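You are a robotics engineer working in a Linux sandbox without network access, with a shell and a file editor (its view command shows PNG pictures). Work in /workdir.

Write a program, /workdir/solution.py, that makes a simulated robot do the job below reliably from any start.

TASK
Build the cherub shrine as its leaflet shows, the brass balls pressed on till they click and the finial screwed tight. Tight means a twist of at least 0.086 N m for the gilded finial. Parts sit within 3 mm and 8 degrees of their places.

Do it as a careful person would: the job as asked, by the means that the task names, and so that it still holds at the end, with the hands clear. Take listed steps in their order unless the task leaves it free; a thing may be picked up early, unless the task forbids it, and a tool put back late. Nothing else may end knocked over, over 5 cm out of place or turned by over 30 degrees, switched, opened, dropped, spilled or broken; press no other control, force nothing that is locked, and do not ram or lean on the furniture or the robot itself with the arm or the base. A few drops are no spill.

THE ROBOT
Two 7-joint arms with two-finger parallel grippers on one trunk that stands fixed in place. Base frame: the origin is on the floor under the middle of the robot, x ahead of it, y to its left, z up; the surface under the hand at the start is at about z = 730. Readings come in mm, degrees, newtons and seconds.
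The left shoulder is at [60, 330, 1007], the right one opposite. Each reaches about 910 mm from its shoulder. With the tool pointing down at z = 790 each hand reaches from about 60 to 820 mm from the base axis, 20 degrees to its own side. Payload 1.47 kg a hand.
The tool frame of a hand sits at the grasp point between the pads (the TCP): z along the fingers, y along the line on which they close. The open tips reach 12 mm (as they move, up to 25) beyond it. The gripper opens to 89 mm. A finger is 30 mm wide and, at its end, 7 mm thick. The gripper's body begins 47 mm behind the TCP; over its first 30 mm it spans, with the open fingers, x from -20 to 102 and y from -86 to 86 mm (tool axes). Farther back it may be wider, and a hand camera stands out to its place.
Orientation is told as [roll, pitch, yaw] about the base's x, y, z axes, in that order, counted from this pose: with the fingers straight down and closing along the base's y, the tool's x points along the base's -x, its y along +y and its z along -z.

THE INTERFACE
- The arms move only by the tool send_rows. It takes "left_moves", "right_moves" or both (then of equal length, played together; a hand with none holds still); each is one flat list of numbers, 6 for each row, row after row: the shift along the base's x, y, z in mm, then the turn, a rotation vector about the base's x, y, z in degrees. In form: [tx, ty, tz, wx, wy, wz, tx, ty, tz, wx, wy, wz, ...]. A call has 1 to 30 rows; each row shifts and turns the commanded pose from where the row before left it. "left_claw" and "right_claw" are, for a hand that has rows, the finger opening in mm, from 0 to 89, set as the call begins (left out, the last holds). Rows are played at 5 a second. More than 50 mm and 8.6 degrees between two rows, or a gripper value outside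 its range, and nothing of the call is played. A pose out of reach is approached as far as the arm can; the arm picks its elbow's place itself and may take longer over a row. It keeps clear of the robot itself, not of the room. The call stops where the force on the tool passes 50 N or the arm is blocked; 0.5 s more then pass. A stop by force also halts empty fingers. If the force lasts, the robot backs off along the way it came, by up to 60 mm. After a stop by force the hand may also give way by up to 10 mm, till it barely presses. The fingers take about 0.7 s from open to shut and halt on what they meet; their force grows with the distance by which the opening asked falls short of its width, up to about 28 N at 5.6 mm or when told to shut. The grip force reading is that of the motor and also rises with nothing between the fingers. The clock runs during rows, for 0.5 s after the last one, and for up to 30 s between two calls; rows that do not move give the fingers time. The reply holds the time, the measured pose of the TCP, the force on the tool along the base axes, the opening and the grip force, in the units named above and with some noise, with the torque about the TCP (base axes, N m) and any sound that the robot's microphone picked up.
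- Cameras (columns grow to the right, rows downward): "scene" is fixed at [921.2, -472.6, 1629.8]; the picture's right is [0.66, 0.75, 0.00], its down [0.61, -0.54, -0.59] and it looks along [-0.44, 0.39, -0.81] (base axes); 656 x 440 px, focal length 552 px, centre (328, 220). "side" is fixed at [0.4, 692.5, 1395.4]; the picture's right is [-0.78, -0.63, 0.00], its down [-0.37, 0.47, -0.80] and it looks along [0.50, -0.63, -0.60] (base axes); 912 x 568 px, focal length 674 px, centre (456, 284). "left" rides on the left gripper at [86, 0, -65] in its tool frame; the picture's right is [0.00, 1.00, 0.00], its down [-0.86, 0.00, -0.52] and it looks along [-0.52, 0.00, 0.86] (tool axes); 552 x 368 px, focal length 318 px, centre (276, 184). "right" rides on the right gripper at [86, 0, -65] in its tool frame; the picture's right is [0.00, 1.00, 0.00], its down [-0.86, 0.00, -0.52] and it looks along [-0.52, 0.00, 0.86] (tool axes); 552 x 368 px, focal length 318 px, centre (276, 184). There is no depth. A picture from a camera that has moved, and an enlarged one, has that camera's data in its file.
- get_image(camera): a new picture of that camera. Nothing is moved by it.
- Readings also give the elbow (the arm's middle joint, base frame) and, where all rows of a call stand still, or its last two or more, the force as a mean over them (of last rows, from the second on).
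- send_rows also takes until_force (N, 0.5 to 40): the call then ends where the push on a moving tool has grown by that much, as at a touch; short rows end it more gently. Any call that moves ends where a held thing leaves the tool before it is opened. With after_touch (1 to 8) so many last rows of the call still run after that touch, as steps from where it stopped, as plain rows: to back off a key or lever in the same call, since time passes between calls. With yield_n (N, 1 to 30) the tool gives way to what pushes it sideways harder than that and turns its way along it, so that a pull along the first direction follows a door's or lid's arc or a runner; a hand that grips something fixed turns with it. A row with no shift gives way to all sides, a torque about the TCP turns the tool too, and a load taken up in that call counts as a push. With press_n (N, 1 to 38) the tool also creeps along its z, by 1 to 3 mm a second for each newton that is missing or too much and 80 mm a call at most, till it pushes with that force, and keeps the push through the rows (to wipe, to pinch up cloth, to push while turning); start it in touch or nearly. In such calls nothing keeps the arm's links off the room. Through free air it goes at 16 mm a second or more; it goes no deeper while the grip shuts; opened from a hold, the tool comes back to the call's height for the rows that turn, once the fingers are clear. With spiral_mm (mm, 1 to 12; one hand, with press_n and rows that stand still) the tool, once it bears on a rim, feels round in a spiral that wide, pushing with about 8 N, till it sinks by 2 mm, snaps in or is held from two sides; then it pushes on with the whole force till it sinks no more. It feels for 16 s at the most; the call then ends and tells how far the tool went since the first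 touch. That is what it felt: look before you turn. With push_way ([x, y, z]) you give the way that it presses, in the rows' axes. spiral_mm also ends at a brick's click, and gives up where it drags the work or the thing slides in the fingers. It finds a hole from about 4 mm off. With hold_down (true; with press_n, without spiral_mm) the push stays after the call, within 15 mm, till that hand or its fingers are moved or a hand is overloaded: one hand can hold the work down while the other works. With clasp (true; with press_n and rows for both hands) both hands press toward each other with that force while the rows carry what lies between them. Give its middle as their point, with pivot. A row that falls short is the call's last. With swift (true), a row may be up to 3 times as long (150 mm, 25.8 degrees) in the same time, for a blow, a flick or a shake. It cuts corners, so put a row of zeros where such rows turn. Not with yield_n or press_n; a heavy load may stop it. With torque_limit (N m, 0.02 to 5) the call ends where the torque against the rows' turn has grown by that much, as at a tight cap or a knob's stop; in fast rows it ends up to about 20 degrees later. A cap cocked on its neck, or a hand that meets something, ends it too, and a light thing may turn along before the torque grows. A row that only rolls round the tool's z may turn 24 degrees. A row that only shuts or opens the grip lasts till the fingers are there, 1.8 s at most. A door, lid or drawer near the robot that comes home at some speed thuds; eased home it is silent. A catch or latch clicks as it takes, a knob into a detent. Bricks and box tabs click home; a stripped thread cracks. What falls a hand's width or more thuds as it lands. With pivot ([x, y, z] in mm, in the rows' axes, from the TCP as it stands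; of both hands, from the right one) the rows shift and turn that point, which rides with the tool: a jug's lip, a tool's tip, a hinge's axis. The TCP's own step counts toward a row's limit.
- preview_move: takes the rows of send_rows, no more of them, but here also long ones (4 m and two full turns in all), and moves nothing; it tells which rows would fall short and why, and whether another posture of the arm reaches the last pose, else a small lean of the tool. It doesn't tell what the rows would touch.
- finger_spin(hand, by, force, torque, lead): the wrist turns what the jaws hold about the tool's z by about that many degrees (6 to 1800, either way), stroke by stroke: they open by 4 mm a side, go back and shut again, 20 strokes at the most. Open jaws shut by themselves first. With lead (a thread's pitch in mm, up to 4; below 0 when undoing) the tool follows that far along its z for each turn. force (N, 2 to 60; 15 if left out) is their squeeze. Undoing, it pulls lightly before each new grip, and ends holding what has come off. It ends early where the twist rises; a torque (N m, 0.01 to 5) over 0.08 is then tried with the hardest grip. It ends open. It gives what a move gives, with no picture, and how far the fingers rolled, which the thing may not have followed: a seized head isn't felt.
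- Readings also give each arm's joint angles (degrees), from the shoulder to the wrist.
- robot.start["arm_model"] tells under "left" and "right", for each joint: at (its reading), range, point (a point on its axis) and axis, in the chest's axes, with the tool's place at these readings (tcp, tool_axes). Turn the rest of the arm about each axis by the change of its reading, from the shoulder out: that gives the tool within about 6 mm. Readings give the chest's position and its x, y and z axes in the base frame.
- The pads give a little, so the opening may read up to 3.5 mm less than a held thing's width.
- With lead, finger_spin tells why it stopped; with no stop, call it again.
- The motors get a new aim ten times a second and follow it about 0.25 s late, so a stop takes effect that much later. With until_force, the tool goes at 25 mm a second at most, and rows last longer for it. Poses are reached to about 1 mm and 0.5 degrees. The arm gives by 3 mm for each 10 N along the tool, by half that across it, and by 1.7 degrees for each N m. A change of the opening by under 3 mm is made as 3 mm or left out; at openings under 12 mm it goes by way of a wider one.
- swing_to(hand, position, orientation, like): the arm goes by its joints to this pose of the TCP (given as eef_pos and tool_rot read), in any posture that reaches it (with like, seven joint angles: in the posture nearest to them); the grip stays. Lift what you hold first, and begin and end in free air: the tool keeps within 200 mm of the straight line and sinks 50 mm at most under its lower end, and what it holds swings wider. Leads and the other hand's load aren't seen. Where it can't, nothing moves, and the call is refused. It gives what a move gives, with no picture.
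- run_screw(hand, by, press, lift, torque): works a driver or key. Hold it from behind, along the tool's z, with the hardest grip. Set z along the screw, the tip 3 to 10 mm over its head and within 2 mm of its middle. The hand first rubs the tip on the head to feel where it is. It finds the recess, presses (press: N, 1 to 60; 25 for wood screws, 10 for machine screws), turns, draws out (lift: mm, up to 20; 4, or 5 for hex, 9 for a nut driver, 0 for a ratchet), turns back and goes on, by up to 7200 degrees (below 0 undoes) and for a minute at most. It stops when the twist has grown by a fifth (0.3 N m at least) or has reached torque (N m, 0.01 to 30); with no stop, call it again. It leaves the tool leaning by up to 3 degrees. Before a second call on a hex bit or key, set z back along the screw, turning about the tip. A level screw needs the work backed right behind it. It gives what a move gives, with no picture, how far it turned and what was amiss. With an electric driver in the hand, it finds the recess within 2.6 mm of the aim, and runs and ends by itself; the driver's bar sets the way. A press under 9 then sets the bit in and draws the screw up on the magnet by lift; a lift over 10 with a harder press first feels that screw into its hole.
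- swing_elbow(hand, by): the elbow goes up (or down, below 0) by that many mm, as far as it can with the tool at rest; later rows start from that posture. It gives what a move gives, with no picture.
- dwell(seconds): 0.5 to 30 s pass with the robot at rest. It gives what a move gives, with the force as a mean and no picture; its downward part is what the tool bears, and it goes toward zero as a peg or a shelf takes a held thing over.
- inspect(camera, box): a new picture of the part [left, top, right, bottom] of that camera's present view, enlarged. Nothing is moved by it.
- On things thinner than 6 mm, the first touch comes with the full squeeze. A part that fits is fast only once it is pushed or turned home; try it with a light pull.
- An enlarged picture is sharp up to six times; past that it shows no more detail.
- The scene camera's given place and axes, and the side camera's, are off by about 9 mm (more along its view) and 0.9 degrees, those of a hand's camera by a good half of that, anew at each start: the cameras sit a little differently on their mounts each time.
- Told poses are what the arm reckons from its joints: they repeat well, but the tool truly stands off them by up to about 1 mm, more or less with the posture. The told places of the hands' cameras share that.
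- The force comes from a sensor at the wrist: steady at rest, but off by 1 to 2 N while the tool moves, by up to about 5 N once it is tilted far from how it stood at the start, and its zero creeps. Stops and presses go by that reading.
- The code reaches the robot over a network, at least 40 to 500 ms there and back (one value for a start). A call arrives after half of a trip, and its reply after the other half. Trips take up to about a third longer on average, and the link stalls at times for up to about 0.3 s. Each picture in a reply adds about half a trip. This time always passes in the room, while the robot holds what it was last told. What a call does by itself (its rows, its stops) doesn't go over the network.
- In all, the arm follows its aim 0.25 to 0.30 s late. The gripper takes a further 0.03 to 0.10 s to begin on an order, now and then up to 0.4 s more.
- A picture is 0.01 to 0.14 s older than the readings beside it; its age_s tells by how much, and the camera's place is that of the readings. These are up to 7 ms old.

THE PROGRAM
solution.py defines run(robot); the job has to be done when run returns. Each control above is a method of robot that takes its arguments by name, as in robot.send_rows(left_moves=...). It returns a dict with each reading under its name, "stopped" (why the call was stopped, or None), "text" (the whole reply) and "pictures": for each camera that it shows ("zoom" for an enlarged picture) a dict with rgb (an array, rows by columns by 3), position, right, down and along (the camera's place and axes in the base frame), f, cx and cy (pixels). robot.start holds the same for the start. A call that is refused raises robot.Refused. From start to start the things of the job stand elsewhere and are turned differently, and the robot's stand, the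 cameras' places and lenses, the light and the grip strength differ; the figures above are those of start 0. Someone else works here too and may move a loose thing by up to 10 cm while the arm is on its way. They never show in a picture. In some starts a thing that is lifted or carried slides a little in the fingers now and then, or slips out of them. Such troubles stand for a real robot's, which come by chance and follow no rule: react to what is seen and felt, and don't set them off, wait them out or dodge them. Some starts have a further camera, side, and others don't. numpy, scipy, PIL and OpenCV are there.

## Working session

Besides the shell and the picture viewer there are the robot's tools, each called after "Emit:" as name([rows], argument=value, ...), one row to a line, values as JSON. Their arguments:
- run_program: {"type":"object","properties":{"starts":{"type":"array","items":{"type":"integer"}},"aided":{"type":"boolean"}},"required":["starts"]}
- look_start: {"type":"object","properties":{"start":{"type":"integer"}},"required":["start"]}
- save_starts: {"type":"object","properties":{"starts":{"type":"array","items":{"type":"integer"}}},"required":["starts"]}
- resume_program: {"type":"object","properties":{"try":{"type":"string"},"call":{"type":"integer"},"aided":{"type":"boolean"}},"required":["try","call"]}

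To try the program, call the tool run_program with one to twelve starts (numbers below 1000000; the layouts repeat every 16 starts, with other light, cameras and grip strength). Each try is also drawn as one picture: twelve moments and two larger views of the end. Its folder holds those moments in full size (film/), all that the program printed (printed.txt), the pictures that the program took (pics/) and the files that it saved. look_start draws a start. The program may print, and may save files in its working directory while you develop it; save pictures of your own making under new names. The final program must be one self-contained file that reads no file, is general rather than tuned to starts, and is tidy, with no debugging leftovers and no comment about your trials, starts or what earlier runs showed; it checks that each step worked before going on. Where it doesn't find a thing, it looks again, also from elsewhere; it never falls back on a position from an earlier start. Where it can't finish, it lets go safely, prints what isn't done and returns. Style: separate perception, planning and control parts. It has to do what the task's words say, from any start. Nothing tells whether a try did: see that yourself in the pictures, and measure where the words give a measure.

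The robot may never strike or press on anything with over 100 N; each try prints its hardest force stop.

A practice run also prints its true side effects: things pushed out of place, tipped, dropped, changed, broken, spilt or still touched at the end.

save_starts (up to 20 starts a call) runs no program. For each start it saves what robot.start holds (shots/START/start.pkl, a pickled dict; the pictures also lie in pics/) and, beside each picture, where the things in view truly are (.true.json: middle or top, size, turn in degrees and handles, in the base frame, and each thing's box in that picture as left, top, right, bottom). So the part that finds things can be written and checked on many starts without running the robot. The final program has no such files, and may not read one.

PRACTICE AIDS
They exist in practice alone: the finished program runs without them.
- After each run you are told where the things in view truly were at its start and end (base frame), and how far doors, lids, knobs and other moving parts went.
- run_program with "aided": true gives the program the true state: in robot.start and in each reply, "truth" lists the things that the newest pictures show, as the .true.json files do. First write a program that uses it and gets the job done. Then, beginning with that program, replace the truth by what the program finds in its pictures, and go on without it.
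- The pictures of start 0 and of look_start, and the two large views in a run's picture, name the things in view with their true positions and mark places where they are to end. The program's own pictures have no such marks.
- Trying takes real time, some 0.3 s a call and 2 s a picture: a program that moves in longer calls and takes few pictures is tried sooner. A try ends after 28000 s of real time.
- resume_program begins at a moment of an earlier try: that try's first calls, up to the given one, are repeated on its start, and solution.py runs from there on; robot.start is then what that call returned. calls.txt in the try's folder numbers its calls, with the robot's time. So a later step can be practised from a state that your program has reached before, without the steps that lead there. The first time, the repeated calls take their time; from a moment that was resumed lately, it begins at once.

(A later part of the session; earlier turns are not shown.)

```bash
cd /workdir; cat src/55_grasp.py
```

```text
# ---------------------------------------------------------------------------
# Planning: grasps, and the moves that bring a part to its seat
# ---------------------------------------------------------------------------

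TILTS = np.arange(-180, 180, 7.5)
STANDOFF = 70.0
LIFT = 30.0
REGRASP_COST = 25.0
BLIND_COST = 12.0
HANDOVER_COST = 200.0
HANDOVER_STANDOFF = 110.0
MEETINGS = shift(430, 0, 1080) @ [turn(*vector) for vector in Rotation.random(1500, 0).as_rotvec(degrees=True)]


@dataclass(eq=False)
class Grasp:
    """The tool's pose in a part's frame, and the width that it holds.

    In a `shallow` one the fingertips touch what the part lies on; in a `rough` one the part may turn.
    """

    tool: np.ndarray
    width: float
    cost: float
    shallow: bool = False
    rough: bool = False

    @property
    def opening(self):
        return min(self.width + 11, WIDEST)


def fitting(tools, width, kind):
    """Those of the tool's poses, in a part's frame, at which the open hand doesn't touch the part."""
    return tools[clearance(carried_balls(tools, hand_balls(width + 5)), [Body(kind.shape, np.eye(4))], 1) > 0.7]


@lru_cache(maxsize=None)
def grasps_of(kind):
    grasps = []
    for grip in kind.grips:
        pads = [(0, depth) for depth in grip.depths] + [(side * aside, grip.depths[-1]) for aside in grip.asides for side in SIDES]
        for flip, (aside, depth) in itertools.product([0] if kind.round else [0, 180], pads):
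            tools = (shift(*grip.centre) @ turn(*grip.turned) @ turn(z=flip) @ DOWN @ [turn(y=tilt) for tilt in TILTS]
                     @ shift(aside, 0, depth - tip_reach(grip.width)))
            cost = grip.cost + 0.4 * (grip.depths[0] - depth + abs(aside))
            grasps += [Grasp(tool, grip.width, cost, not depth) for tool in fitting(tools, grip.width, kind)]
    return grasps


def rough_grasps(part):
    """Grasps from above on a part's outline, whichever way that runs as the part lies."""
    grasps, marks, into_part = [], part.marks, inverse(equivalents(part)[0])
    for yaw in range(0, 360, 15):
        frame = shift(*part.middle[:2], marks[:, 2].min()) @ turn(z=yaw)
        points = transform(inverse(frame), marks)
        edges = points[:, 1].min(), points[:, 1].max()
        sides, width = [points[abs(points[:, 1] - edge) < 1] for edge in edges], round(edges[1] - edges[0])
        start, end = max(side[:, 0].min() for side in sides), min(side[:, 0].max() for side in sides)
        height = max(min(side[:, 2].mean() for side in sides) - 6, points[:, 2].max() - 30, 1.5)
        if width > WIDEST - 5 or start - end > 32:
            continue
        for aside in (0, -9, 9):
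            tools = [frame @ shift((start + end) / 2, np.mean(edges), height + (16 - aside * np.sign(tilt)) * abs(tilt) / 57)
                     @ DOWN @ turn(y=tilt) @ shift(aside, 0, -tip_reach(width)) for tilt in (0, -15, 15, -30, 30)]
            cost = 0.6 * abs(aside) + 1.5 * max(start - end, 0)
            grasps += [Grasp(tool, width, cost, points[:, 2].max() < 9, rough=True)
                       for tool in fitting(into_part @ tools, width, part.kind)]
    return grasps


def ranked(grasps, costs):
    """The possible grasps with their whole costs, the cheapest first."""
    pairs = [(cost + grasp.cost, grasp) for cost, grasp in zip(costs, grasps) if np.isfinite(cost)]
    return sorted(pairs, key=lambda pair: pair[0])


def equivalents(thing):
    """The poses that a part can be said to have, given its symmetry and the panel's play in a slot."""
    if thing.kind is PANEL:
        return thing.pose @ [turned(np.eye(4), (lean, 0, 0), 100 * UP) for lean in (0, -2, 2)]
    if not thing.kind.round:
        return thing.pose[None]
    poses = []
    for pose in [thing.pose, thing.pose @ turned(np.eye(4), (180, 0, 0), thing.shape.middle)][:1 + thing.kind.reversible]:
        row, step = (0, 15) if abs(pose[2, 2]) > 0.9 else (2, 180)
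        first = np.degrees(np.arctan2(pose[row, 1], pose[row, 0]))
        poses += [pose @ turn(z=first + spin) for spin in range(0, 360, step)]
    return np.array(poses)


def leanings(thing):
    """The poses in which a part can be let go so that it comes to rest as it does.

    A round part may lean on its rim, since it rights itself; the flat cog does so from far over.
    """
    if not thing.kind.round:
        return equivalents(thing)
    corners, most = thing.shape.corners, 24
    if abs(thing.pose[2, 2]) > 0.9:
        rim = corners[corners[:, 2] < 0.1, 0].max()
        most = min(most, 0.6 * np.degrees(np.arctan2(rim, thing.shape.middle[2])))
    under = np.r_[thing.middle[:2], thing.corners[:, 2].min()]
    poses = []
    for lean, drop in [(0, 0), (-most, 0), (most, 0)] + [(-62, 10), (62, 10)] * (thing.kind is COG):
        for pose in equivalents(thing):
            pose = turned(pose, lean * pose[:3, 1], under)
            poses.append(shift(z=under[2] + drop - transform(pose, corners)[:, 2].min()) @ pose)
    return np.array(poses)


def robot_bodies(arm, arms):
    """What of the robot is in an arm's way while the other arm rests."""
    return [TRUNK] + [each.column for each in arms] + [each.parked for each in arms if each is not arm]


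def strain(spare):
    """The cost of coming near the end of an arm's range."""
    return np.where(spare > 3, 60 / np.clip(spare, 3, 30) - 2, np.inf)


def access(arm, kind, grasps, poses, bodies, sunk):
    """For each grasp of a part: the least cost of the arm's holding it at one of the poses, and the tool's pose.

    The hand comes or goes along its fingers when empty. With the part it goes straight up or
    down, at least as far as the part is `sunk` into its seat.
    """
    askew = abs(abs(poses[:, 2, 2]) - abs(poses[0, 2, 2])) > 1e-4
    middle = transform(poses[0], kind.shape.middle)
    tools = poses @ np.array([grasp.tool for grasp in grasps])[:, None]
    openings = np.repeat([grasp.opening for grasp in grasps], tools.shape[1])
    flat = tools.reshape(-1, 4, 4)
    lean = angle_between(flat[:, :3, 2], -UP)
    spares, rooms, stance = np.full(len(flat), 90.0), np.where(lean < 65, 8.0, 0), np.zeros((len(flat), 7))
    for back, up in ((0, 0), (STANDOFF, 0), (0, sunk + LIFT), (0, sunk + 3), (10, 0), (30, 0)):
        live = np.flatnonzero((rooms > 0.8) & (spares > 3))
        poses = shift(z=up) @ flat[live] @ shift(z=-back)
        if max(back, up - sunk) > 10:
            poses = arm.within_reach(poses)
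        postures, spare = arm.postures(poses)
        if not back + up:
            stance[live] = postures
        spares[live] = np.minimum(spares[live], spare * (abs(postures - stance[live]).max(1) < 45))
        for opening in set(openings[live]):
            same = (openings[live] == opening) & (spares[live] > 3)
            balls = np.concatenate([carried_balls(poses[same], hand_balls(opening)), arm.balls(postures[same])], 1)
            room = clearance(balls, bodies, 8) if back + up else 8.0 * (clearance(balls, bodies, 1) > 0.8)
            rooms[live[same]] = np.minimum(rooms[live[same]], room)
    costs = np.where(rooms > 0.8, 0.1 * lean + strain(spares) + 24 / np.maximum(rooms, 0.8) - 3, np.inf)
    live = np.flatnonzero(np.isfinite(costs))
    eyes = (flat[live] @ shift(z=-STANDOFF) @ CAMERA)[:, :3, 3]
    sights = middle + 0.6 * kind.shape.radius * unit(eyes - middle)
    costs[live] += BLIND_COST * np.any([body.hides(sights, eyes) for body in bodies], axis=0)
    costs = costs.reshape(tools.shape[:2]) + 3 * askew
    return costs.min(1), tools[range(len(tools)), costs.argmin(1)]


@dataclass
class Move:
    """One arm takes a part and leaves it as `goal`: set down, or `taken` over by the other hand."""

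    cost: float
    arm: Arm
    thing: Thing
    goal: Thing
    grasp: Grasp
    pick: np.ndarray
    place: np.ndarray
    taken: Grasp = None


NO_MOVE = Move(np.inf, *[None] * 6)


def cheapest(moves):
    return min(moves, key=lambda move: move.cost, default=NO_MOVE)


def room_between(first, second):
    """The least room between two sets of balls."""
    return (length(first[:, None, :3] - second[:, :3]) - first[:, 3:] - second[:, 3]).min()


@lru_cache(maxsize=200)
def swept(grasp):
    """Balls that cover the open hand on the last of its way to a grasp."""
    return np.concatenate(carried_balls(grasp.tool @ [shift(z=-back) for back in (0, 12, 30)], hand_balls(grasp.opening)))


def meeting(scene, kind, grasps):
    """The cost and the pose of the best way to hold a part in the air with a grasp for each arm."""
    if room_between(*map(swept, grasps.values())) < 4:
        return np.inf, None
    poses, costs, balls = MEETINGS @ shift(*-kind.shape.middle), 0, {}
    for arm, grasp in grasps.items():
        tools = poses @ grasp.tool
        (near, spare), (far, far_spare) = (arm.postures(tools @ shift(z=-back)) for back in (0, HANDOVER_STANDOFF))
        costs += strain((np.minimum(spare, far_spare) - 5) * (abs(far - near).max(1) < 45))
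        costs += 0.001 * angle_between(tools[:, :3, 2], -UP) ** 2
        balls[arm] = arm.balls(near), carried_balls(tools, hand_balls(grasp.opening))
    for best in costs.argsort()[:np.isfinite(costs).sum()]:
        whole = {arm: np.r_[links[best], hand[best]] for arm, (links, hand) in balls.items()}
        if all(room_between(balls[arm][0][best], whole[other]) > 30
               and clearance(whole[arm][None], scene.bodies() + [TRUNK, arm.column, other.column], 26)[0] > 25
               for arm, other in itertools.permutations(grasps)):
            return costs[best], poses[best]
    return np.inf, None


def free_places(scene, thing, count):
    """Places on the board, apart from each other, with room to set a part down and take it again."""
    margin = 0.7 * thing.shape.radius + 25
    axes = [np.arange(-half + margin, half - margin, 12) for half in BOARD.shape.high[:2]]
    places = transform(scene.board.pose, np.stack(np.meshgrid(*axes, 0), -1).reshape(-1, 3))
    others = scene.hiders([scene.board, thing])
    room = np.min([body.distance(places + 8 * UP, 1) for body in others], axis=0) - 0.8 * thing.shape.radius
    others += [scene.seat(step) for step in STEPS[len(scene.shrine):]]
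    headroom = np.min([body.distance(places + 120 * UP, 1) for body in others], axis=0)
    merits = np.minimum(room, 50) + 0.4 * np.minimum(headroom, 150) - 0.08 * length(places[:, :2] - (470, 0))
    merits[room < 12] = -np.inf
    chosen = []
    while len(chosen) < count and np.isfinite(merits.max()):
        chosen.append(places[merits.argmax()])
        merits[length(places - chosen[-1]) < 110] = -np.inf
    return chosen


class Planner:
    """Finds the moves that bring a part of a kind to a seat, in the scene as it stands."""

    def __init__(self, scene, arms, kind, seat=None):
        self.scene, self.arms, self.kind, self.seat = scene, arms, kind, seat
        self.grasps, self._known = grasps_of(kind), {}

    def holding(self, holder, part, grasp):
        """Takes note that an arm holds a part already."""
        self.grasps = [*self.grasps, grasp]
        for arm in self.arms:
            costs = np.full(len(self.grasps), np.inf)
            costs[-1] = 0 if arm is holder and not grasp.rough else np.inf
            self._known[arm, part, equivalents] = costs, [None] * len(costs)

    def _bodies(self, arm, part):
        return self.scene.bodies([part]) + robot_bodies(arm, self.arms)

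    def _access(self, arm, part, thing, variants):
        if (arm, thing, variants) not in self._known:
            bodies, sunk = self._bodies(arm, part), self.scene.sunk(thing)
            costs, tools = access(arm, self.kind, self.grasps, variants(thing), bodies, sunk)
            if thing is self.seat:
                lean = angle_between(tools[:, :3, 2], -UP)
                costs += 0.012 * lean ** 2 + [MAKESHIFT * (grasp.cost >= MAKESHIFT) for grasp in self.grasps]
                off_axis = length((tools[:, :3, 3] - thing.middle)[:, :2])
                most = {FINIAL: 2, BALL: 16, CASE: 16}.get(self.kind, np.inf)
                costs[np.maximum(lean, off_axis) > most] = np.inf
            self._known[arm, thing, variants] = costs, tools
        return self._known[arm, thing, variants]

    def move(self, part, start, goal):
        """The cheapest single move of a part from one pose to another."""
        moves = []
        for arm in self.arms:
            taking, picks = self._access(arm, part, start, equivalents)
            leaving, places = self._access(arm, part, goal, equivalents if goal is self.seat else leanings)
            costs = taking + leaving + [grasp.cost for grasp in self.grasps]
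            best = costs.argmin()
            moves.append(Move(costs[best], arm, start, goal, self.grasps[best], picks[best], places[best]))
        return cheapest(moves)

    def _takeover(self, giver, part, grasp):
        """How the other arm can take a held part over for its seat: the cost, the part's pose and the new grasp."""
        if (giver, grasp) not in self._known:
            taker = next(arm for arm in self.arms if arm is not giver)
            options = [(np.inf, None, None)]
            for seating, taken in ranked(self.grasps, self._access(taker, part, self.seat, equivalents)[0])[:24]:
                if seating < min(option[0] for option in options) - 8:
                    cost, pose = meeting(self.scene, self.kind, {giver: grasp, taker: taken})
                    options.append((seating + cost, pose, taken))
            self._known[giver, grasp] = min(options, key=lambda option: option[0])
        return self._known[giver, grasp]

    def handover(self, part, start):
        """The cheapest move of a part from a pose into the hand that is to seat it."""
        best = NO_MOVE
        for arm in self.arms:
            costs, picks = self._access(arm, part, start, equivalents)
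            for taking, grasp in ranked(self.grasps, costs):
                if HANDOVER_COST + taking < best.cost - 20:
                    cost, pose, taken = self._takeover(arm, part, grasp)
                    if HANDOVER_COST + taking + cost < best.cost:
                        best = Move(HANDOVER_COST + taking + cost, arm, start, part.at(pose), grasp,
                                    picks[self.grasps.index(grasp)], pose @ grasp.tool, taken)
        return best

    def stopovers(self, part, rest):
        """The part as it could be set down on the way."""
        yaws = [0] if part.kind.round and rest == STANDING else range(0, 360, 45)
        return [part.at(shift(*place) @ turn(z=yaw) @ resting(part.kind, rest))
                for place in free_places(self.scene, part, 3) for yaw in yaws]

    def move_aside(self, part, rests):
        """The cheapest move that leaves a part on a free place."""
        goals = [goal for rest in rests for goal in self.stopovers(part, rest)]
        return cheapest(self.move(part, part, goal) for goal in goals)

    def rough_pick(self, part):
        """The cheapest move that just lifts a part, held anyhow."""
        grasps, moves = rough_grasps(part), []
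        for arm in self.arms if grasps else ():
            costs, picks = access(arm, self.kind, grasps, equivalents(part)[:1], self._bodies(arm, part), STAND_DEPTH)
            moves += [Move(cost + grasp.cost, arm, part, part, grasp, pick, pick)
                      for cost, grasp, pick in zip(costs, grasps, picks)]
        return cheapest(moves)

    def laying(self, arm, tool, held):
        """The tool's pose for leaving the held part on another free place, anyhow; None if there is none."""
        places = [place for place in free_places(self.scene, held, 4) if length(place[:2] - tool[:2, 3]) > 50]
        spots = np.array([shift(*place) @ turn(z=yaw) for place in places for yaw in range(0, 360, 30)])
        for attitude, height in itertools.product((tool, DOWN), (0, 8, 25)) if places else ():
            part = held.at(attitude @ held.pose)
            poses = spots @ shift(*-part.middle[:2], height - part.corners[:, 2].min()) @ part.pose
            costs, tools = access(arm, self.kind, self.grasps[-1:], poses, self._bodies(arm, part), STAND_DEPTH)
            if np.isfinite(costs[0]):
                return tools[0]
        return None

    def first_move(self, parts):
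        """The first move on the cheapest way of any of the parts to the seat, with the whole way's cost."""
        remaining = {self.seat: 0.0}

        def onward(part, start):
            moves = [self.move(part, start, goal) for goal, cost in remaining.items() if np.isfinite(cost)]
            best = cheapest(replace(move, cost=move.cost + remaining[move.goal]) for move in moves)
            if best.cost < HANDOVER_COST or part.kind.round:
                return best
            return cheapest([best, self.handover(part, start)])

        lying = LYING if self.kind.round or parts[0].pose[2, 1] > 0 else ON_ITS_BACK
        rests = [rest for rest in (STANDING, lying) if rest in self.kind.rests]
        for hops, rest in enumerate((*rests, None), 1):
            best = cheapest(onward(part, part) for part in parts)
            if best.cost < hops * (REGRASP_COST + 8) or rest is None:
                return best
            remaining.update({stopover: REGRASP_COST + onward(best.thing, stopover).cost
                              for stopover in self.stopovers(best.thing, rest)})


def one_of_pair(scene, arms, pair):
    """Of two like parts for the next two steps, the one to use first so that the other can follow."""
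    def cost_of(order):
        future, cost = copy.copy(scene), 0
        for part in order:
            seat = future.seat(STEPS[len(future.shrine)])
            cost += min(Planner(future, arms, seat.kind, seat).first_move([part]).cost, 2000 if part is order[0] else 1000)
            future.shrine, future.loose = [*future.shrine, seat], [each for each in future.loose if each is not part]
        return cost

    return min(pair, pair[::-1], key=cost_of)[0]


def tool_for(held, goal, near):
    """The tool's pose, close to `near`, that brings a part held in its frame to a goal."""
    if not held.kind.round:
        return goal.pose @ inverse(held.pose)
    tool = turned(near, turn_onto((near @ held.pose)[:3, 2], goal.pose[:3, 2]))
    return shift(*goal.middle - transform(tool, held.middle)) @ tool
```

```bash
cd /workdir; cat src/70_hand.py src/75_look.py
```

```text
# ---------------------------------------------------------------------------
# Control: one hand's moves, grip and camera
# ---------------------------------------------------------------------------

COMPLIANCE = np.array([0.15, 0.15, 0.28])


class Setback(Exception):
    """Something didn't go as planned. `lost` is a thing that has to be found again."""

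    def __init__(self, message, lost=None):
        super().__init__(message)
        self.lost = lost


class Refusal(Setback):
    """The robot would not do what it was told."""


class NoWay(Setback):
    """An arm can't get to where it is wanted."""


class Bump(Setback):
    """An arm has met something that wasn't known to be there."""


class Link:
    """The robot's controls, its newest readings and the sounds that it has heard."""

    def __init__(self, robot):
        self.robot, self.readings, self.heard = robot, dict(robot.start), []

    def call(self, control, **arguments):
        try:
            reply = getattr(self.robot, control)(**arguments)
        except self.robot.Refused as refusal:
            raise Refusal(f"{control} was refused: {refusal}") from refusal
        self.readings.update(reply)
        if reply.get("heard"):
            self.heard.append(str(reply["heard"]))
        return reply


class Hand:
    """A gripper with its camera. `held` is the part in it, in the tool's frame, and `grasp` how it is held."""

    def __init__(self, link, side):
        self.link, self.side, self.arm = link, side, Arm(side, link.readings)
        self.lens = link.readings["pictures"][side]
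        self.mount, self.cast, self.held, self.grasp = CAMERA, (0, 0), None, None

    def reading(self, name):
        return np.array(self.link.readings[f"{self.side}_{name}"], float)

    @property
    def tool(self):
        roll, pitch, yaw = self.reading("tool_rot")
        return shift(*self.reading("eef_pos")) @ turn(z=yaw) @ turn(y=pitch) @ turn(x=roll) @ DOWN

    @property
    def gap(self):
        return float(self.reading("finger_gap"))

    @property
    def resting(self):
        return length(self.way_to(self.arm.rest)) < 10

    @property
    def part(self):
        """The part in the hand, where it is now."""
        return self.held.at(self.tool @ self.held.pose)

    def _move(self, control, **arguments):
        reply = self.link.call(control, **arguments)
        if self.held and ("left the tool" in (reply["stopped"] or "") or self.gap < 0.4 * self.grasp.width):
            part, self.held = self.part, None
            self.settle()
            if self.gap > 1.5:  # The closing fingers have caught it by another part of it.
                self.lower(60, 2)
                self.let_go()
            raise Setback(f"the {part.kind.name} slipped out of the fingers", part)
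        return reply

    def play(self, rows, claw=None, **options):
        options[f"{self.side}_moves"] = np.ravel(rows).round(3).tolist()
        if claw is not None:
            options[f"{self.side}_claw"] = float(claw)
        return self._move("send_rows", **options)

    def set_gap(self, opening):
        if abs(opening - self.gap) > 2:
            self.play(np.zeros((2, 6)), min(opening, WIDEST))

    def way_to(self, goal):
        return np.r_[(goal - self.tool)[:3, 3], turn_between(self.tool, goal)]

    def slide(self, *goals, pace=15.0, **options):
        """Goes straight from pose to pose, by about `pace` mm a row."""
        poses = [self.tool, *goals]
        ways = [np.r_[(end - start)[:3, 3], turn_between(start, end)] for start, end in zip(poses, poses[1:])]
        counts = np.array([max(length(way[:3]) / pace, length(way[3:]) / 5) for way in ways])
        counts = (counts * min(1, (30 - len(ways)) / (counts.sum() + 1e-9))).astype(int) + 1
        return self.play(np.repeat(ways / counts[:, None], counts, 0), **options)

    def must_be_at(self, tool, lost=None):
        if length(self.way_to(tool)[:3]) > 3:
            self.arm.shun(tool)
            raise Setback(f"the {self.side} hand was held up", lost)

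    def align(self, tool):
        """Edges toward a pose till the held part's foot is within its play of it."""
        foot = self.held.foot
        self.slide(tool, pace=6)
        for _ in range(7):
            if length((transform(tool, foot) - transform(self.tool, foot))[:, :2]).max() < self.held.kind.play:
                break
            self.play([0.6 * self.way_to(tool)])
        self.must_be_at(tool)

    def lower(self, depth, force):
        """Goes straight down, slowly where it begins and ends, and stops at a touch."""
        count = int(min(depth, 12 + (depth - 12) / 3)) + 1
        from_end = np.minimum(np.arange(count), np.arange(count)[::-1])
        sizes = np.clip(from_end - 4, 1, 4)
        return self.play(np.outer(sizes / sizes.sum(), (0, 0, -depth, 0, 0, 0)), until_force=force)

    def push_down(self, force, rows=8, give=1.5):
        """Presses down, giving way to the sides so that the push stays straight."""
        self.play(np.zeros((rows, 6)), press_n=force, push_way=[0, 0, -1], yield_n=give)

    def feel_round(self):
        """Goes round in a small spiral, pressing lightly, till the held part sinks."""
        self.play(np.zeros((3, 6)), press_n=8, push_way=[0, 0, -1], spiral_mm=3)

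    def ease(self, free_force):
        """Gives way till the hand bears no more than it did in free air."""
        for _ in range(2):
            push = self.reading("force") - free_force
            if length(push) > 4:
                self.play([[*push * COMPLIANCE, 0, 0, 0]])

    def take(self, part, grasp, tool, lost=None):
        """Slides the open fingers over a part and shuts them on it."""
        self.slide(self.beside(tool, back=50))
        self.slide(self.beside(tool, back=30), tool @ shift(z=-10), tool, pace=4, until_force=6)
        self.must_be_at(tool, lost)
        if grasp.shallow:
            self.slide(tool @ shift(z=5), pace=0.7, until_force=2)
        self.set_gap(0)
        if grasp.rough and self.gap > 2:
            grasp = replace(grasp, width=self.gap)
        if not max(grasp.width - 4, 1) < self.gap < grasp.width + (1.3 if part.kind is BALL else 2.5):
            raise Setback(f"the fingers missed the {part.kind.name}", lost)
        pose = shift(*(inverse(self.tool) @ tool)[:3, 3] * (1, 0, 1)) @ inverse(grasp.tool)
        if part.kind is COG:
            pose = pose @ turn(z=yaw_of(inverse(tool @ pose) @ part.pose))
        self.held, self.grasp = part.at(pose), grasp

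    def let_go(self):
        self.held = None
        self.set_gap(self.grasp.opening)

    def beside(self, tool, back=0.0, up=0.0):
        """A pose behind or above another, as far as the arm reaches."""
        pose = shift(z=up) @ tool @ shift(z=-back)
        return self.arm.within_reach(pose[None])[0]

    def back_off(self):
        tool = self.tool
        self.slide(tool @ shift(z=-10), self.beside(tool, back=30), self.beside(tool, back=STANDOFF))

    def _swing(self, tool, posture):
        angles = Rotation.from_matrix((tool @ DOWN)[:3, :3]).as_euler("xyz", degrees=True)
        self._move("swing_to", hand=self.side, position=tool[:3, 3].tolist(), orientation=angles.tolist(),
                   like=posture.tolist())
        if length(self.way_to(tool)) > 8:
            self.arm.shun(tool)
            raise Bump(f"the {self.side} arm was held up on its way")

    def swing(self, goal):
        """Goes to a pose by the joints; if that is refused, feels its way along the same path by rows."""
        start, end = self.reading("joint angles"), self.arm.postures(goal[None])[0][0]
        with suppress(Refusal):
            self._swing(goal, end)
            return
        postures = np.linspace(start, end, int(abs(end - start).max() / 12) + 2)[1:]
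        for posture, tool in zip(postures, [*self.arm.tools(postures)[:-1], goal]):
            self.slide(tool, pace=5, until_force=8)
            if length(self.way_to(tool)) > 8:
                self.arm.shun(goal)
                raise NoWay(f"the {self.side} arm finds no way")
            with suppress(Refusal):
                self._swing(tool, posture)  # Brings the elbow back to where it was planned.

    def settle(self):
        self._move("dwell", seconds=0.5)

    def picture(self, box=None):
        if box is None:
            return self.link.call("get_image", camera=self.side)["pictures"][self.side]
        return self.link.call("inspect", camera=self.side, box=[float(edge) for edge in box])["pictures"]["zoom"]

    def view(self, box=None):
        picture, tool = self.picture(box), self.tool
        axes = np.column_stack([picture[axis] for axis in ("right", "down", "along")])
        tool[:3, :3] = Rotation.from_matrix(axes @ CAMERA[:3, :3].T).as_matrix()
        return self.view_at(tool, picture)

    def view_at(self, tool, picture):
        hiders = fingers(self.gap, tool) + ([self.held.at(tool @ self.held.pose)] if self.held else [])
        return View(picture, tool @ self.mount, hiders, cast=self.cast)

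    def close_up(self, points, margin=25):
        return self.view(self.box_around(points, margin))

    def box_around(self, points, margin):
        """The part of the camera's view, shaped like the whole, that shows points with a margin in pixels."""
        pixels = View(self.lens, self.tool @ self.mount).project(points)
        whole = np.array(self.lens["rgb"].shape[1::-1])
        low, high = np.clip([pixels.min(0) - margin, pixels.max(0) + margin], 0, whole)
        size = whole * np.clip(((high - low) / whole).max(), 1 / 5, 1)
        corner = np.clip((low + high - size) / 2, 0, whole - size)
        return np.r_[corner, corner + size]
# ---------------------------------------------------------------------------
# Control: getting about and looking for things
# ---------------------------------------------------------------------------

QUARTERS = [(left, top, left + 288, top + 192) for top in (0, 176) for left in (0, 264)]
ROUND_THE_BOARD = [(-110, 120), (-110, 360), (130, 360), (110, 120),
                   (110, -120), (110, -330), (-110, -330), (-110, -120)]
ROUND_THE_TABLE = [(0, -240), (-100, -480), (130, -480), (200, -220), (0, 0), (-150, 0),
                   (200, 0), (200, 240), (0, 240), (0, 420)]
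SURVEY_DISTANCES = (400, 330, 470)


class Workplace:
    """The two hands and what they know of the scene. One hand works at a time while the other rests.

    `studied` are the parts that have been seen from close by, and `strayed` are the kinds
    of which a part may lie anyhow.
    """

    def __init__(self, robot):
        link = Link(robot)
        self.hands = {hand.arm: hand for hand in (Hand(link, "left"), Hand(link, "right"))}
        self.scene, self.vain_hunts, self.studied, self.strayed = None, 0, set(), set()

    def obstacles(self, hand):
        """What is in a hand's way. While a large part is missing, that could stand anywhere."""
        unknown = [Body(HEADROOM, self.scene.board.pose)] if self.missing(LARGE) else []
        return self.scene.bodies() + unknown + robot_bodies(hand.arm, self.hands)

    def other(self, hand):
        return next(other for other in self.hands.values() if other is not hand)

    def travel(self, hand, goal):
        other, bodies = self.other(hand), self.obstacles(hand)
        if not other.resting:
            bodies += [other.arm.body(other.reading("joint angles")), *([other.part] if other.held else [])]
        poses = route(hand.arm, hand.reading("joint angles"), goal, load_balls(hand.gap, hand.held), bodies)
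        if poses is None:
            hand.arm.shun(goal)
            raise NoWay(f"the {hand.side} arm has no clear way")
        for pose in poses:
            hand.swing(pose)

    def park(self, hand):
        if not hand.resting:
            self.travel(hand, hand.arm.rest)

    def go(self, hand, goal):
        self.park(self.other(hand))
        if length(hand.way_to(goal)) > 2:
            self.travel(hand, goal)
            hand.settle()

    def get_ready(self):
        """Calibrates the cameras on the fingers and finds the bench."""
        ahead, down = [], []
        for hand in self.hands.values():
            hand.swing(shift(400, 170 * hand.arm.outward, 1180) @ DOWN @ turn(y=-40))
        for hand in self.hands.values():
            shots = []
            for gap, box in ((60, (96, 128, 456, 368)), (25, (141, 188, 411, 368))):
                hand.set_gap(gap)
                shots.append((hand.view(box), hand.gap))
            hand.mount = camera_mount(shots)
            ahead.append(hand.view())
        for x, y, z in ((330, 170, 1180), (380, 260, 1230), (300, 120, 1250)):
            for hand in self.hands.values():
                hand.slide(shift(x, y * hand.arm.outward, z) @ DOWN, claw=15)
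                hand.settle()
                down.append(hand.view())
                hand.cast = down[-1].cast = colour_cast(down[-1])
            self.scene = find_bench(down, ahead)
            if self.scene:
                return
        raise Setback("the board and the leaflet aren't in sight")

    def look_at(self, point, distance, earlier=(), apart=0):
        """Points a free hand's camera at a point, from further off if need be, and gives that hand or None."""
        free = [hand for hand in self.hands.values() if not hand.held]
        for further in (0, 60, 130):
            options = [viewpoint(hand.arm, hand.reading("joint angles"), point, distance + further,
                                 self.obstacles(hand), earlier, apart) for hand in free]
            hand, (cost, tool) = min(zip(free, options), key=lambda pair: pair[1][0] + 3 * pair[0].resting)
            if np.isfinite(cost):
                self.go(hand, tool)
                return hand
        return None

    def look_round(self, point, distance, detail=None):
        """Views of a point from three sides. Those of a `detail` are enlarged and further apart."""
        views = []
        for gap in (85, 50, 15):
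            if hand := self.look_at(point, distance, [view.eye for view in views], 60 if detail else 30):
                hand.set_gap(15 if detail else gap)  # So the fingers don't always hide the same places.
                views.append(hand.close_up(detail.corners) if detail else hand.view())
        return views

    def study(self, thing):
        """Makes sure how a loose part lies. If it isn't there, it is forgotten."""
        views = self.look_round(thing.middle, 150 + 1.5 * thing.shape.radius, thing)
        self.scene.loose.remove(thing)
        if seen := self.scene.identify(thing, views, least=0.46 - 0.06 * self.vain_hunts):
            seen.keep_front(thing)
            self.scene.loose.append(seen)
            self.studied.add(seen)
        return seen

    def show(self, hand):
        """The other hand's view of the part in a hand, told in the holder's frame."""
        other = self.other(hand)
        holding, looking = showing(hand.arm, hand.reading("joint angles"), hand.held)
        self.go(hand, holding)
        other.set_gap(70)
        self.travel(other, looking)
        other.settle()
        view = other.close_up(np.r_[hand.part.corners, [transform(hand.tool, -20 * UP)]])
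        return view.from_tool(inverse(hand.tool) @ view.pose)

    def survey(self, stations, distance):
        views = []
        for station in stations:
            if hand := self.look_at(transform(self.scene.board.pose, (*station, 0)), distance):
                views += map(hand.view, QUARTERS)
        for view in views:
            view.doubt = 0.6
        self.scene.take_stock(views, self.scene.board.middle, 800)

    def search(self, thing, radius):
        """Forgets a thing and looks closely at what lies round its place."""
        scene = self.scene
        if thing in scene.loose:
            scene.loose.remove(thing)
        centre, known = np.r_[thing.middle[:2], LEVELS[1] + 0.5 * thing.shape.radius], list(scene.loose)
        views = self.look_round(centre, 170 + 0.8 * radius + 1.5 * thing.shape.radius)
        scene.take_stock(views, centre, radius)
        for found in [part for part in scene.loose if part.kind in self.strayed and part not in known]:
            self.study(found)
        for kind in self.missing(self.strayed):
            if found := find_fallen(kind, views, scene, centre, radius, least=0.1):
                scene.loose.append(found)
                self.study(found)
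        for found in scene.loose:
            found.keep_front(thing)

    def surplus(self):
        return self.scene.surplus([hand.held for hand in self.hands.values() if hand.held])

    def missing(self, kinds):
        surplus = self.surplus()
        return [kind for kind in kinds if surplus[kind] < 0]

    def review(self):
        """While parts are missing, looks closely at what may have been mistaken or passed over."""
        visited = []
        while -self.surplus() and len(visited) < 7:
            surplus = self.surplus()
            colours = {kind.colour for kind in -surplus}
            large = self.missing(LARGE)
            suspects = [thing for thing in self.scene.loose if thing.support < (0.7 if surplus[thing.kind] > 0 else 0.36)]
            suspects.sort(key=lambda thing: thing.support)
            suspects[2:2] = [doubt for doubt in self.scene.doubts
                             if doubt.kind.colour in colours or large and doubt.kind in LARGE][:3]
            suspects = [thing for thing in suspects if all(length(thing.middle - place) > 25 for place in visited)]
            if not suspects:
                break
            visited.append(suspects[0].middle)
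            self.search(suspects[0], 50)

    def find_again(self, thing):
        """Finds a thing that has been moved or dropped."""
        if thing.kind is not PLINTH:
            self.strayed.add(thing.kind)
            self.search(thing, 170)
            self.review()
        elif not any(self.scene.find_shrine(self.look_round(thing.middle, distance)) for distance in (400, 480)):
            raise Setback("the shrine is nowhere to be seen", thing)

    def hunt(self, kind):
        """Goes over the table till a part of a kind is known."""
        def is_known():
            return any(thing.kind is kind for thing in (*self.scene.loose, *self.scene.shrine[:1]))

        for stations in (ROUND_THE_BOARD, ROUND_THE_TABLE):
            self.survey(stations, SURVEY_DISTANCES[self.vain_hunts])
            self.review()
            if not -self.surplus():
                break
        for station in ROUND_THE_TABLE:
            if not is_known() and kind is not PLINTH:
                self.strayed.add(kind)
                self.search(Thing(kind.shape, self.scene.board.pose @ shift(*station), kind), 170)
        if not is_known():
            self.vain_hunts += 1
            raise Setback(f"no {kind.name} is to be seen")
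        self.vain_hunts = 0
```

```bash
cd /workdir; cat src/40_scene.py src/58_route.py; cat dev/x4.py; cat dev/t_noway.py
```

```text
# ---------------------------------------------------------------------------
# Perception: what stands where
# ---------------------------------------------------------------------------

LEVELS = (TABLE_HEIGHT, TABLE_HEIGHT + BOARD_THICKNESS)


def camera_mount(shots):
    """Where a hand's camera truly sits on it, from pictures of its fingers at known gaps."""
    poses, weights = [], []
    for view, gap in shots:
        body = jaws(gap)
        for reach in (5, 2, 0.4):
            result = fit(body, [view.from_tool(CAMERA)], [3, 3, 3, 0.6, 0.6, 0.6], reach, count=700)
            body.pose = result.pose
        poses.append(np.r_[result.pose[:3, 3], turn_between(np.eye(4), result.pose)])
        weights.append(result.support ** 4)
    mean = np.average(poses, 0, weights)
    return inverse(shift(*mean[:3]) @ turn(*mean[3:])) @ CAMERA


def find_bench(down, ahead):
    """The scene with its board and its leaflet, from views down and ahead; None if they don't show both."""
    carving = Carving(down, [], (100, -800), (1300, 800), 8)
    boards = proposals(carving, BOARD, LEVELS[:1], lambda points: points[:, 0] < 900, range(-20, 21, 4))
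    for board in find(boards, down, [], 8, most=1):
        def behind(points):
            return (abs(transform(inverse(board.pose), points)[:, :2] - (300, 0)) < (110, 300)).all(1)

        leaflets = proposals(carving, LEAFLET, LEVELS[:1], behind, range(-120, -59, 4), least=0.15)
        for leaflet in find(leaflets, down + ahead, [], 6, most=1):
            return Scene(board, leaflet)
    return None


def edge_on(held):
    """Whether a part is flat and held by its faces, so that the hand's own camera sees just its edge."""
    return held.kind in FLAT and abs(held.pose[1, 1]) > 0.9


def fit_held(held, view, gap, across, along=0.06):
    """A part's pose between the fingers, from the hand's own view in the tool's frame.

    It may have slid by about so much `across` the fingers and `along` them. If it is seen
    edge-on, only its lean can be told, and a ball's outline tells nothing of its turn.
    """
    reach = max(across, along)
    lean = 2.5 if held.kind is CASE or held.kind is DECK and gap < 40 else 0.3
    slack = [across, 0.3, along, lean, 0.3 if held.kind is BALL else reach, lean]
    if edge_on(held):
        slack = [0, 0.3, 0, lean, 0, 0]
    return fit(held, [view], slack, reach, pivot=pad_middle(gap), count=400)


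def fit_slid(held, view, gap, anyhow):
    """The pose of a part that may have slid in the fingers.

    One camera hardly tells a slide across them from one along them. The second is the likelier
    for all but small shifts, unless the part is suspected to have slid `anyhow`.
    """
    best, wide = (fit_held(held, view, gap, across) for across in (1, 5))
    if wide.support > best.support + 0.02:
        best = wide
    along, pad = fit_held(held, view, gap, 0.06, 6), pad_middle(gap)
    shifted = length(transform(best.pose @ inverse(held.pose), pad) - pad) > 1.3
    if along.support > best.support + (-0.05 if shifted else 0.15):
        best = along
    free = fit_held(held.at(best.pose), view, gap, 4, 4)
    return free if free.support > best.support + (0.04 if anyhow else 0.25) else best


def fit_face(held, view, gap):
    """A flat part's pose between the fingers, from a view of its face that shows them too."""
    def fit_jaws(pose, reach):
        return fit(replace(jaws(gap), pose=pose), [view], [1.5, 1.5, 1.5, 0.3, 0.3, 0.3], reach, [held], count=700)

    rough = fit_jaws(np.eye(4), 3).pose  # A finger's shadow may have been taken for its tip.
    hand = best_borne(fit_jaws(shift(z=slide) @ rough, 0.8) for slide in (-3, 0, 3))
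    view = view.from_tool(inverse(hand.pose) @ view.pose, fingers(gap))
    return best_borne(
        fit(held.at(shift(z=slide) @ held.pose), [view], [6, 0, 6, 0, 8, 0], reach, pivot=pad_middle(gap))
        for slide, reach in ((0, 2), (0, 6), (0, 12), (8, 5), (16, 5)))


class Scene:
    """The bench, the loose parts, and the shrine: its plinth and the parts seated so far.

    `doubts` are places where something was seen but not recognised.
    """

    def __init__(self, board, leaflet):
        self.board, self.leaflet = board, leaflet
        self.table, self.stands, self.wall = (Body(shape, board.pose) for shape in (TABLE, STANDS, WALL))
        self.loose, self.shrine, self.doubts = [], [], []

    def bodies(self, without=()):
        bodies = (self.table, self.board, self.stands, self.wall, self.leaflet, *self.shrine, *self.loose)
        return [body for body in bodies if body not in without]

    def hiders(self, without=()):
        return self.bodies((self.table, self.wall, *without))

    def room(self, tool, balls, further=()):
        """How near balls that ride on the tool come to the scene's bodies and any further ones."""
        return clearance(carried_balls(tool[None], balls), [*self.bodies(), *further], 25)[0]

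    def seat(self, step, like=None):
        """The step's part as it is to sit on the shrine; a round one is turned `like` a given part."""
        host = step.host if step.host < len(self.shrine) else 0
        pose = self.shrine[host].pose @ inverse(STEPS[host].seat) @ step.seat
        if like and step.kind.round:
            pose = pose @ turn(z=yaw_of(like.pose) - yaw_of(pose))
        return Thing(step.kind.shape, pose, step.kind)

    def target(self, step):
        """The step's part as it is to be let go."""
        seat = self.seat(step)
        return seat.at(shift(z=step.drop) @ seat.pose)

    def sunk(self, thing):
        """How far a part has to be lifted before it is free to move sideways."""
        seats = [self.seat(step) for step in STEPS[len(self.shrine):] if step.kind is thing.kind]
        at_seat = any(length((seat.middle - thing.middle)[:2]) < 10 for seat in seats)
        return thing.kind.engagement if at_seat else STAND_DEPTH

    def at_the_brink(self):
        """The round parts that lie on the board where they might roll off it."""
        return [thing for thing in self.loose if thing.kind.round and not thing.upright
                and thing.middle[2] > LEVELS[1] + 5
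                and (abs(transform(inverse(self.board.pose), thing.middle)) > BOARD.shape.high - 15)[:2].any()]

    def surplus(self, held=()):
        """For each kind, how many more of it are known than the steps to come need."""
        counts = Counter(thing.kind for thing in (*self.loose, *held))
        counts.subtract(step.kind for step in STEPS[len(self.shrine):])
        return counts

    def move_host(self, host, pose):
        """Gives a part of the shrine a new pose and takes along what it carries."""
        motion = pose @ inverse(self.shrine[host].pose)
        self.shrine = [part.at(motion @ part.pose) if host in (0, number, STEPS[number].host) else part
                       for number, part in enumerate(self.shrine)]

    def follow_host(self, host, views, reaches):
        """Fits a part of the shrine anew and tells whether it is there."""
        thing = self.shrine[host]
        best = best_borne(fit(thing, views, [reach, reach, 0, 0, 0, reach / 2], reach, self.hiders([thing]), count=500)
                          for reach in reaches)
        if best.support > 0.3:
            self.move_host(host, best.pose)
        return best.support > 0.3

    def glance_at(self, seat, view):
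        """A part as it sits, if one view leaves no doubt that it is in its seat."""
        result = fit(seat, [view], [1, 1, 0, 0, 0, 1], 1.5, self.hiders())
        part = seat.at(result.pose)
        return part if result.support > 0.45 and length(part.middle - seat.middle) < 2 else None

    def examine(self, seat, views):
        """A part as views from several sides show it, in its seat or stuck above it."""
        hiders, engagement = self.hiders(), seat.kind.engagement
        home, *stuck = (fit(seat.at(shift(z=share * engagement) @ seat.pose), views, [reach] * 6, reach, hiders)
                        for share, reach in ((0, 1.5), (0, 4), (0.5, 4), (1, 4)))
        stuck = [result for result in stuck if seat.at(result.pose).middle[2] > seat.middle[2] - 1]
        best = max([home, *stuck], key=lambda result: result.support + 0.08 * (result is home))
        return replace(seat, pose=best.pose, support=best.support)

    def find_shrine(self, views):
        """Finds the shrine again after it has been moved and tells whether that worked."""
        plinth = self.shrine[0]
        whole = Kind("shrine", "gilded", joined([part.at(inverse(plinth.pose) @ part.pose) for part in self.shrine]))
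        carving = Carving(views, [self.leaflet, *self.loose], plinth.middle[:2] - 260, plinth.middle[:2] + 260, 4)
        proposed = proposals(carving, whole, LEVELS[1:], lambda points: length(points - plinth.middle) < 150,
                             yaw_of(plinth.pose) + np.arange(-48, 49, 6), least=0.2)
        proposed.append((0.4, Thing(whole.shape, plinth.pose, whole)))
        found = find(proposed, views, self.hiders(self.shrine), 5, most=1)
        if found:
            self.move_host(0, found[0].pose)
        return bool(found)

    def at_rest(self, thing):
        """A freely fitted part, levelled if it nearly lies level, and brought into touch with the scene."""
        for rest in {STANDING, UPENDED, *thing.kind.rests}:
            top = turn(*rest)[2, :3]
            if thing.kind.round:
                top[:2] = length(top[:2]) * unit(thing.pose[2, :2])
            righting = turn_onto(thing.pose[:3, :3] @ top, UP)
            if length(righting) < min(np.degrees(2 / thing.shape.radius), 5):
                thing = thing.at(turned(thing.pose, righting, thing.middle))
        marks = thing.marks

        def misfit(lift):
            gaps = np.array([body.distance(marks + lift * UP, 10).min() for body in self.bodies()])
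            return max(gaps.min(), 0) - gaps[gaps < 0].sum() + 0.5 * abs(lift)

        return thing.at(shift(z=min(np.arange(-3, 3.1, 0.25), key=misfit)) @ thing.pose)

    def identify(self, thing, views, least):
        """A roughly known part as close views from several sides show it; None if they give it too little support."""
        seen = find_fallen(thing.kind, views, self, thing.middle, 20, least=0.2)
        if thing.kind in (BALL, CANDLE):
            seen, _ = recognise((seen or thing).look_alikes(), views, self.hiders(), 3)
        return seen if seen and seen.support > least else None

    def is_gone(self, thing, views):
        hiders = self.hiders([thing])
        _, result = recognise([thing], best_views(thing, views, hiders, 3), hiders, 2)
        return result.extent > 4 * thing.shape.radius and result.support < 0.22

    def take_stock(self, views, centre, radius):
        """Within a radius of a point: forgets the loose parts that are gone and finds those not yet known."""
        def within(points):
            return length((points - centre)[..., :2]) < radius

        def allowed(points):
            return (within(points) & (distance_to(floors, points - 2 * UP) < 4) & (self.wall.distance(points) > 40)
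                    & (distance_to(self.hiders([self.stands]), points + 4 * UP) > -2.5))

        self.loose = [thing for thing in self.loose if not (within(thing.middle) and self.is_gone(thing, views))]
        self.doubts = [doubt for doubt in self.doubts if not within(doubt.middle)]
        for kind, pose in IN_STANDS:
            guess = Thing(kind.shape, self.board.pose @ pose, kind)
            if within(guess.middle) and self.surplus()[kind] < 0 and not any(map(guess.is_like, self.loose)):
                self.loose += find([(0.38, guess)], views, self.hiders(), 4)
        floors = [self.table, self.board, *[part for part in (*self.shrine, *self.loose) if part.kind in FLOORS]]
        levels = LEVELS + tuple(part.pose[2, 3] + height for part in floors[2:] for height in FLOORS[part.kind])
        low, high = self.table.bounds
        low, high = np.maximum(low - 80, centre - radius - 120)[:2], np.minimum(high + 80, centre + radius + 120)[:2]
        for kinds, cell, turns in ((LARGE, 4, 10), (SMALL, 2, 20)):
            surplus = self.surplus()
            kinds = [kind for kind in kinds if surplus[kind] < 0 or kind.colour == "brass" and kind in surplus]
            carving = Carving(views, [self.leaflet, *self.shrine, *self.loose], low, high, cell)
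            proposed = [pair for kind in kinds
                        for pair in proposals(carving, kind, levels, allowed, range(0, 360, turns))]
            self.loose += find(proposed, views, self.hiders(), 1.25 * cell, rejected=self.doubts)
        self.doubts = [doubt for doubt in self.doubts if self.table.distance(doubt.middle[None] - 200 * UP)[0] < -40]
        plinths = [thing for thing in self.loose if thing.kind is PLINTH]
        if plinths:
            self.shrine = [best_borne(plinths)]
            self.loose = [thing for thing in self.loose if thing not in plinths]
# ---------------------------------------------------------------------------
# Planning: ways through free air, and places to look from
# ---------------------------------------------------------------------------

MARGIN = 25.0


def load_balls(gap, held=None):
    """Balls that cover the hand and the part in it, in the tool's frame."""
    if held is None:
        return hand_balls(round(gap))
    axes = [np.linspace(low, high, int((high - low) / 30) + 2) for low, high in zip(held.shape.low, held.shape.high)]
    points = transform(held.pose, np.stack(np.meshgrid(*axes), -1).reshape(-1, 3))
    return np.r_[hand_balls(round(gap)), np.c_[points, np.ones(len(points))]]


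def room_at(arm, postures, load, bodies):
    balls = np.concatenate([carried_balls(arm.tools(postures), load), arm.balls(postures)], 1)
    return clearance(balls, bodies, MARGIN)


def swing_is_clear(arm, start, end, load, bodies, margin):
    """Whether the joints can go straight from one posture to another; near its ends the way may be tight."""
    postures = np.linspace(start, end, int(abs(end - start) @ (5, 5, 3, 4, 2, 2, 1) / 6) + 3)
    places, room = arm.tools(postures)[:, :3, 3], room_at(arm, postures, load, bodies)
    needed = np.min([room[index] + 0.2 * length(places - places[index]) for index in (0, -1)], axis=0).clip(max=margin)
    bulge = length(places - np.linspace(places[0], places[-1], len(places))).max()
    sag = places[[0, -1], 2].min() - places[:, 2].min()
    return bulge < 170 and sag < 35 and (room > needed - 0.15 * abs(needed) - 1).all()


def route(arm, start, goal, load, bodies, margin=MARGIN):
    """The poses through which an arm can swing from a posture to a goal, or None."""
    here = arm.tools(start[None])[0]
    halfway = arm.tools((start + arm.postures(goal[None])[0]) / 2)[0]
    poses = [here, goal]
    for pose, up, inward in itertools.product((here, goal, halfway), (0, 40, 90, 160, 250), (-90, 0, 70, 160)):
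        poses.append(shift(*up * UP + inward * unit((arm.shoulder - pose[:3, 3]) * (1, 1, 0))) @ pose)
    poses += [shift(*transform(turn(z=bearing), (80, 0, 30))) @ pose
              for pose in (here, goal) for bearing in range(0, 360, 45)]
    poses += [pose @ shift(z=-back) for pose in (here, goal) for back in (60, 130)]
    poses = np.array(poses + [arm.rest])
    postures, spare = arm.postures(poses)
    postures[0] = start
    usable = (spare > 3) & (room_at(arm, postures, load, bodies) >= margin) | (np.arange(len(poses)) < 2)
    poses, postures = poses[usable], postures[usable]
    places = poses[:, :3, 3]
    times = 1.3 + abs(postures[:, None] - postures).max(-1) / 55 + length(places[:, None] - places) / 200
    checked = set()
    while True:
        totals, next_of = csgraph.dijkstra(times, indices=1, return_predecessors=True)
        if np.isinf(totals[0]):
            return route(arm, start, goal, load, bodies, 0.45 * margin) if margin > 10 else None
        stops = [0]
        while stops[-1] != 1:
            stops.append(next_of[stops[-1]])
        for leg in zip(stops, stops[1:]):
            if leg not in checked and not swing_is_clear(arm, *postures[list(leg)], load, bodies, margin):
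                times[leg] = times[leg[::-1]] = np.inf
                break
            checked.add(leg)
        else:
            return poses[stops[1:]]


def viewpoint(arm, start, point, distance, bodies, earlier, apart):
    """The cost and the tool's pose of the best look down at a point, by an angle `apart` from earlier eyes."""
    slants = [(0, 0)] + list(itertools.product((15, 30, 45), range(0, 360, 45)))
    turns = [turn(z=bearing) @ turn(y=slant) @ turn(z=roll - bearing)
             for slant, bearing in slants for roll in range(0, 360, 30)]
    cameras = shift(*point) @ turns @ DOWN @ shift(z=-distance)
    tools, eyes = cameras @ inverse(CAMERA), cameras[:, :3, 3]
    postures, spare = arm.postures(tools)
    costs = strain(spare) + 0.2 * angle_between(eyes - point, UP) + abs(postures - start).max(1) / 55
    for eye in earlier:
        costs += 0.6 * np.maximum(apart - angle_between(eyes - point, eye - point), 0)
    sights = np.linspace(point + 40 * unit(eyes - point), eyes, 12, axis=1)
    solid = [body for body in bodies if body.shape is not HEADROOM]
    costs += 15 - clearance(np.dstack([sights, np.zeros(sights.shape[:2])]), solid, 15)
    costs[room_at(arm, postures, np.r_[hand_balls(WIDEST), hand_balls(15)], bodies) < MARGIN] = np.inf
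    return costs.min(), tools[costs.argmin()]


def vantages(arm, above, load, bodies):
    """Poses beside the one above a seat, in free air, the nearest first."""
    ahead = turn(z=yaw_of(above))
    offsets = sorted(itertools.product(range(-135, 136, 45), range(-135, 136, 45), (0, 40, 100)), key=length)
    tools = np.array([shift(*transform(ahead, offset)) @ above for offset in offsets])
    postures, spare = arm.postures(tools)
    usable = (spare > 3) & (abs(postures - postures[0]).max(1) < 60) & (room_at(arm, postures, load, bodies) > 15)
    usable[0] = True
    return tools[usable]


def showing(arm, start, held):
    """The poses in which one hand holds a part up, leaning as it does, and the other one sees it from the side."""
    x, _, z = arm.tools(start[None])[0, 2, :3]
    lean = np.degrees(np.arctan2(x, -z)).clip(-65, 65)
    tools = shift(420, 150 * arm.outward, 1130) @ [turn(z=0), turn(z=180)] @ DOWN @ turn(y=lean)
    postures, spare = arm.postures(tools)
    tool = tools[(strain(spare) + abs(postures - start).max(1) / 55).argmin()]
    sight = shift(*transform(tool, held.middle)) @ turn(z=90 * arm.outward) @ DOWN @ turn(y=-55)
    return tool, sight @ shift(z=-330) @ turn(z=90) @ inverse(CAMERA)

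MOST_SETBACKS = 7
_ODDS = {PANEL:1, WING:1, MEDALLION:1, DECK:.7, CASE:.4, COG:.8, FINIAL:.5, LEG:.15, BALL:.15, CUP:.35, CANDLE:.35}
def _resume(robot):
    rng = np.random.default_rng(int(robot.start['pictures']['left']['rgb'].sum()))
    b = Builder(robot); decided = set(); swing = Hand.swing
    def dropping(h, goal):
        n = len(b.scene.shrine) if b.scene else 0
        if h.held and n not in decided and h.held.kind is STEPS[n].kind:
            decided.add(n)
            if rng.random() < _ODDS[h.held.kind]:
                way = h.way_to(goal); d = length(way[:3]) + 1e-6; f = min(rng.uniform(.15, .9), rng.uniform(20, 170) / d)
                q0 = h.reading('joint angles'); q = q0 + f * (h.arm.postures(goal[None])[0][0] - q0)
                swing(h, h.arm.tools(q[None])[0]); held, h.held = h.held, None
                print('INJECT', n, held.kind.name, h.tool[:3, 3].round())
                h.play([[*way[:3] / d * min(8, .03 * d), 0, 0, 0]] * 3, min(h.gap + 7, 89)); h.set_gap(0); h.held = held; h.settle()
        swing(h, goal)
    Hand.swing = dropping
    b.get_ready()
    while len(b.scene.shrine) < len(STEPS):
        b.vain_hunts = 2 * bool(b.scene.shrine); b.build(); n = len(b.scene.shrine)
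        if n < len(STEPS):
            print('SKIP', n)
            if STEPS[n].kind in (PLINTH, LEG, DECK, CASE): break
            b.finish(); b.accept(b.scene.seat(STEPS[n]))
    b.finish(); print(b.faults)
# random flat resting poses of a slipped part -> is there a way?  t_noway.py SEED N [kinds]
from lib import *
rng=np.random.default_rng(int(sys.argv[1])); st=load(17)['start']; arms=[Arm(x,st) for x in('left','right')]
ks=[i for i,s in enumerate(STEPS) if i and (not sys.argv[3:] or any(a in s.kind.name for a in sys.argv[3:]))]
for it in range(int(sys.argv[2])):
    s=rng.integers(16,32); n=ks[it%len(ks)]; sc=ld(f'/workdir/dev/sc{s}.pkl'); kind=STEPS[n].kind
    for k,c in sc.surplus().items():
        for t in sorted([t for t in sc.loose if t.kind is k],key=lambda t:t.support)[:max(c,0)]: sc.loose.remove(t)
    t=None
    for k in range(1,n+1):
        c=[t for t in sc.loose if t.kind is STEPS[k].kind]; t=c[rng.integers(len(c))] if c else None
        if t: sc.loose.remove(t)
        if k<n: sc.shrine.append(sc.seat(STEPS[k]))
    if not t: continue
    rests={COG:[STANDING,UPENDED],DECK:[STANDING]*3+[UPENDED],MEDALLION:[LYING,ON_ITS_BACK]}.get(kind,list(kind.rests)+[LYING]*2*(kind.round))
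    for _ in range(500):
        f=rng.uniform()**2; p=t.middle*(1-f)+f*sc.seat(STEPS[n]).middle+rng.normal(size=3)*(110 if kind.round else 55)
        th=t.at(turn(z=rng.uniform(0,360))@resting(kind,rests[rng.integers(len(rests))])); th=th.at(shift(*(p-th.middle)*(1,1,0))@th.pose)
        onb=sc.board.distance(np.array([[*p[:2],735]]))[0]<0
        th=th.at(shift(z=LEVELS[int(onb)])@th.pose); m=np.r_[th.corners,th.middle+samples_of(th.shape)[1]@th.pose[:3,:3].T]
        if sc.table.distance(np.array([[*p[:2],600]]))[0]<-10 and min(b.distance(m,5).min() for b in sc.bodies())>-0.4: break
    else: continue
    sc.loose.append(th); t0=time.time(); pl=Planner(sc,arms,STEPS[n].kind,sc.target(STEPS[n])); m=pl.first_move([th])
    w={g.width for a in arms for g,c in zip(grasps_of(kind),pl._access(a,th,th,equivalents)[0]) if np.isfinite(c)}
    print(sys.argv[1],it,s,n,desc(th),'board' if onb else 'table',transform(inverse(sc.board.pose),th.middle)[:2].round(),'%.0f'%m.cost,w if np.isinf(m.cost) else '','%.0fs'%(time.time()-t0),flush=True)
    if np.isinf(m.cost): dump((sc,th,n),f'/workdir/dev/noway/{sys.argv[1]}_{it}.pkl')
```

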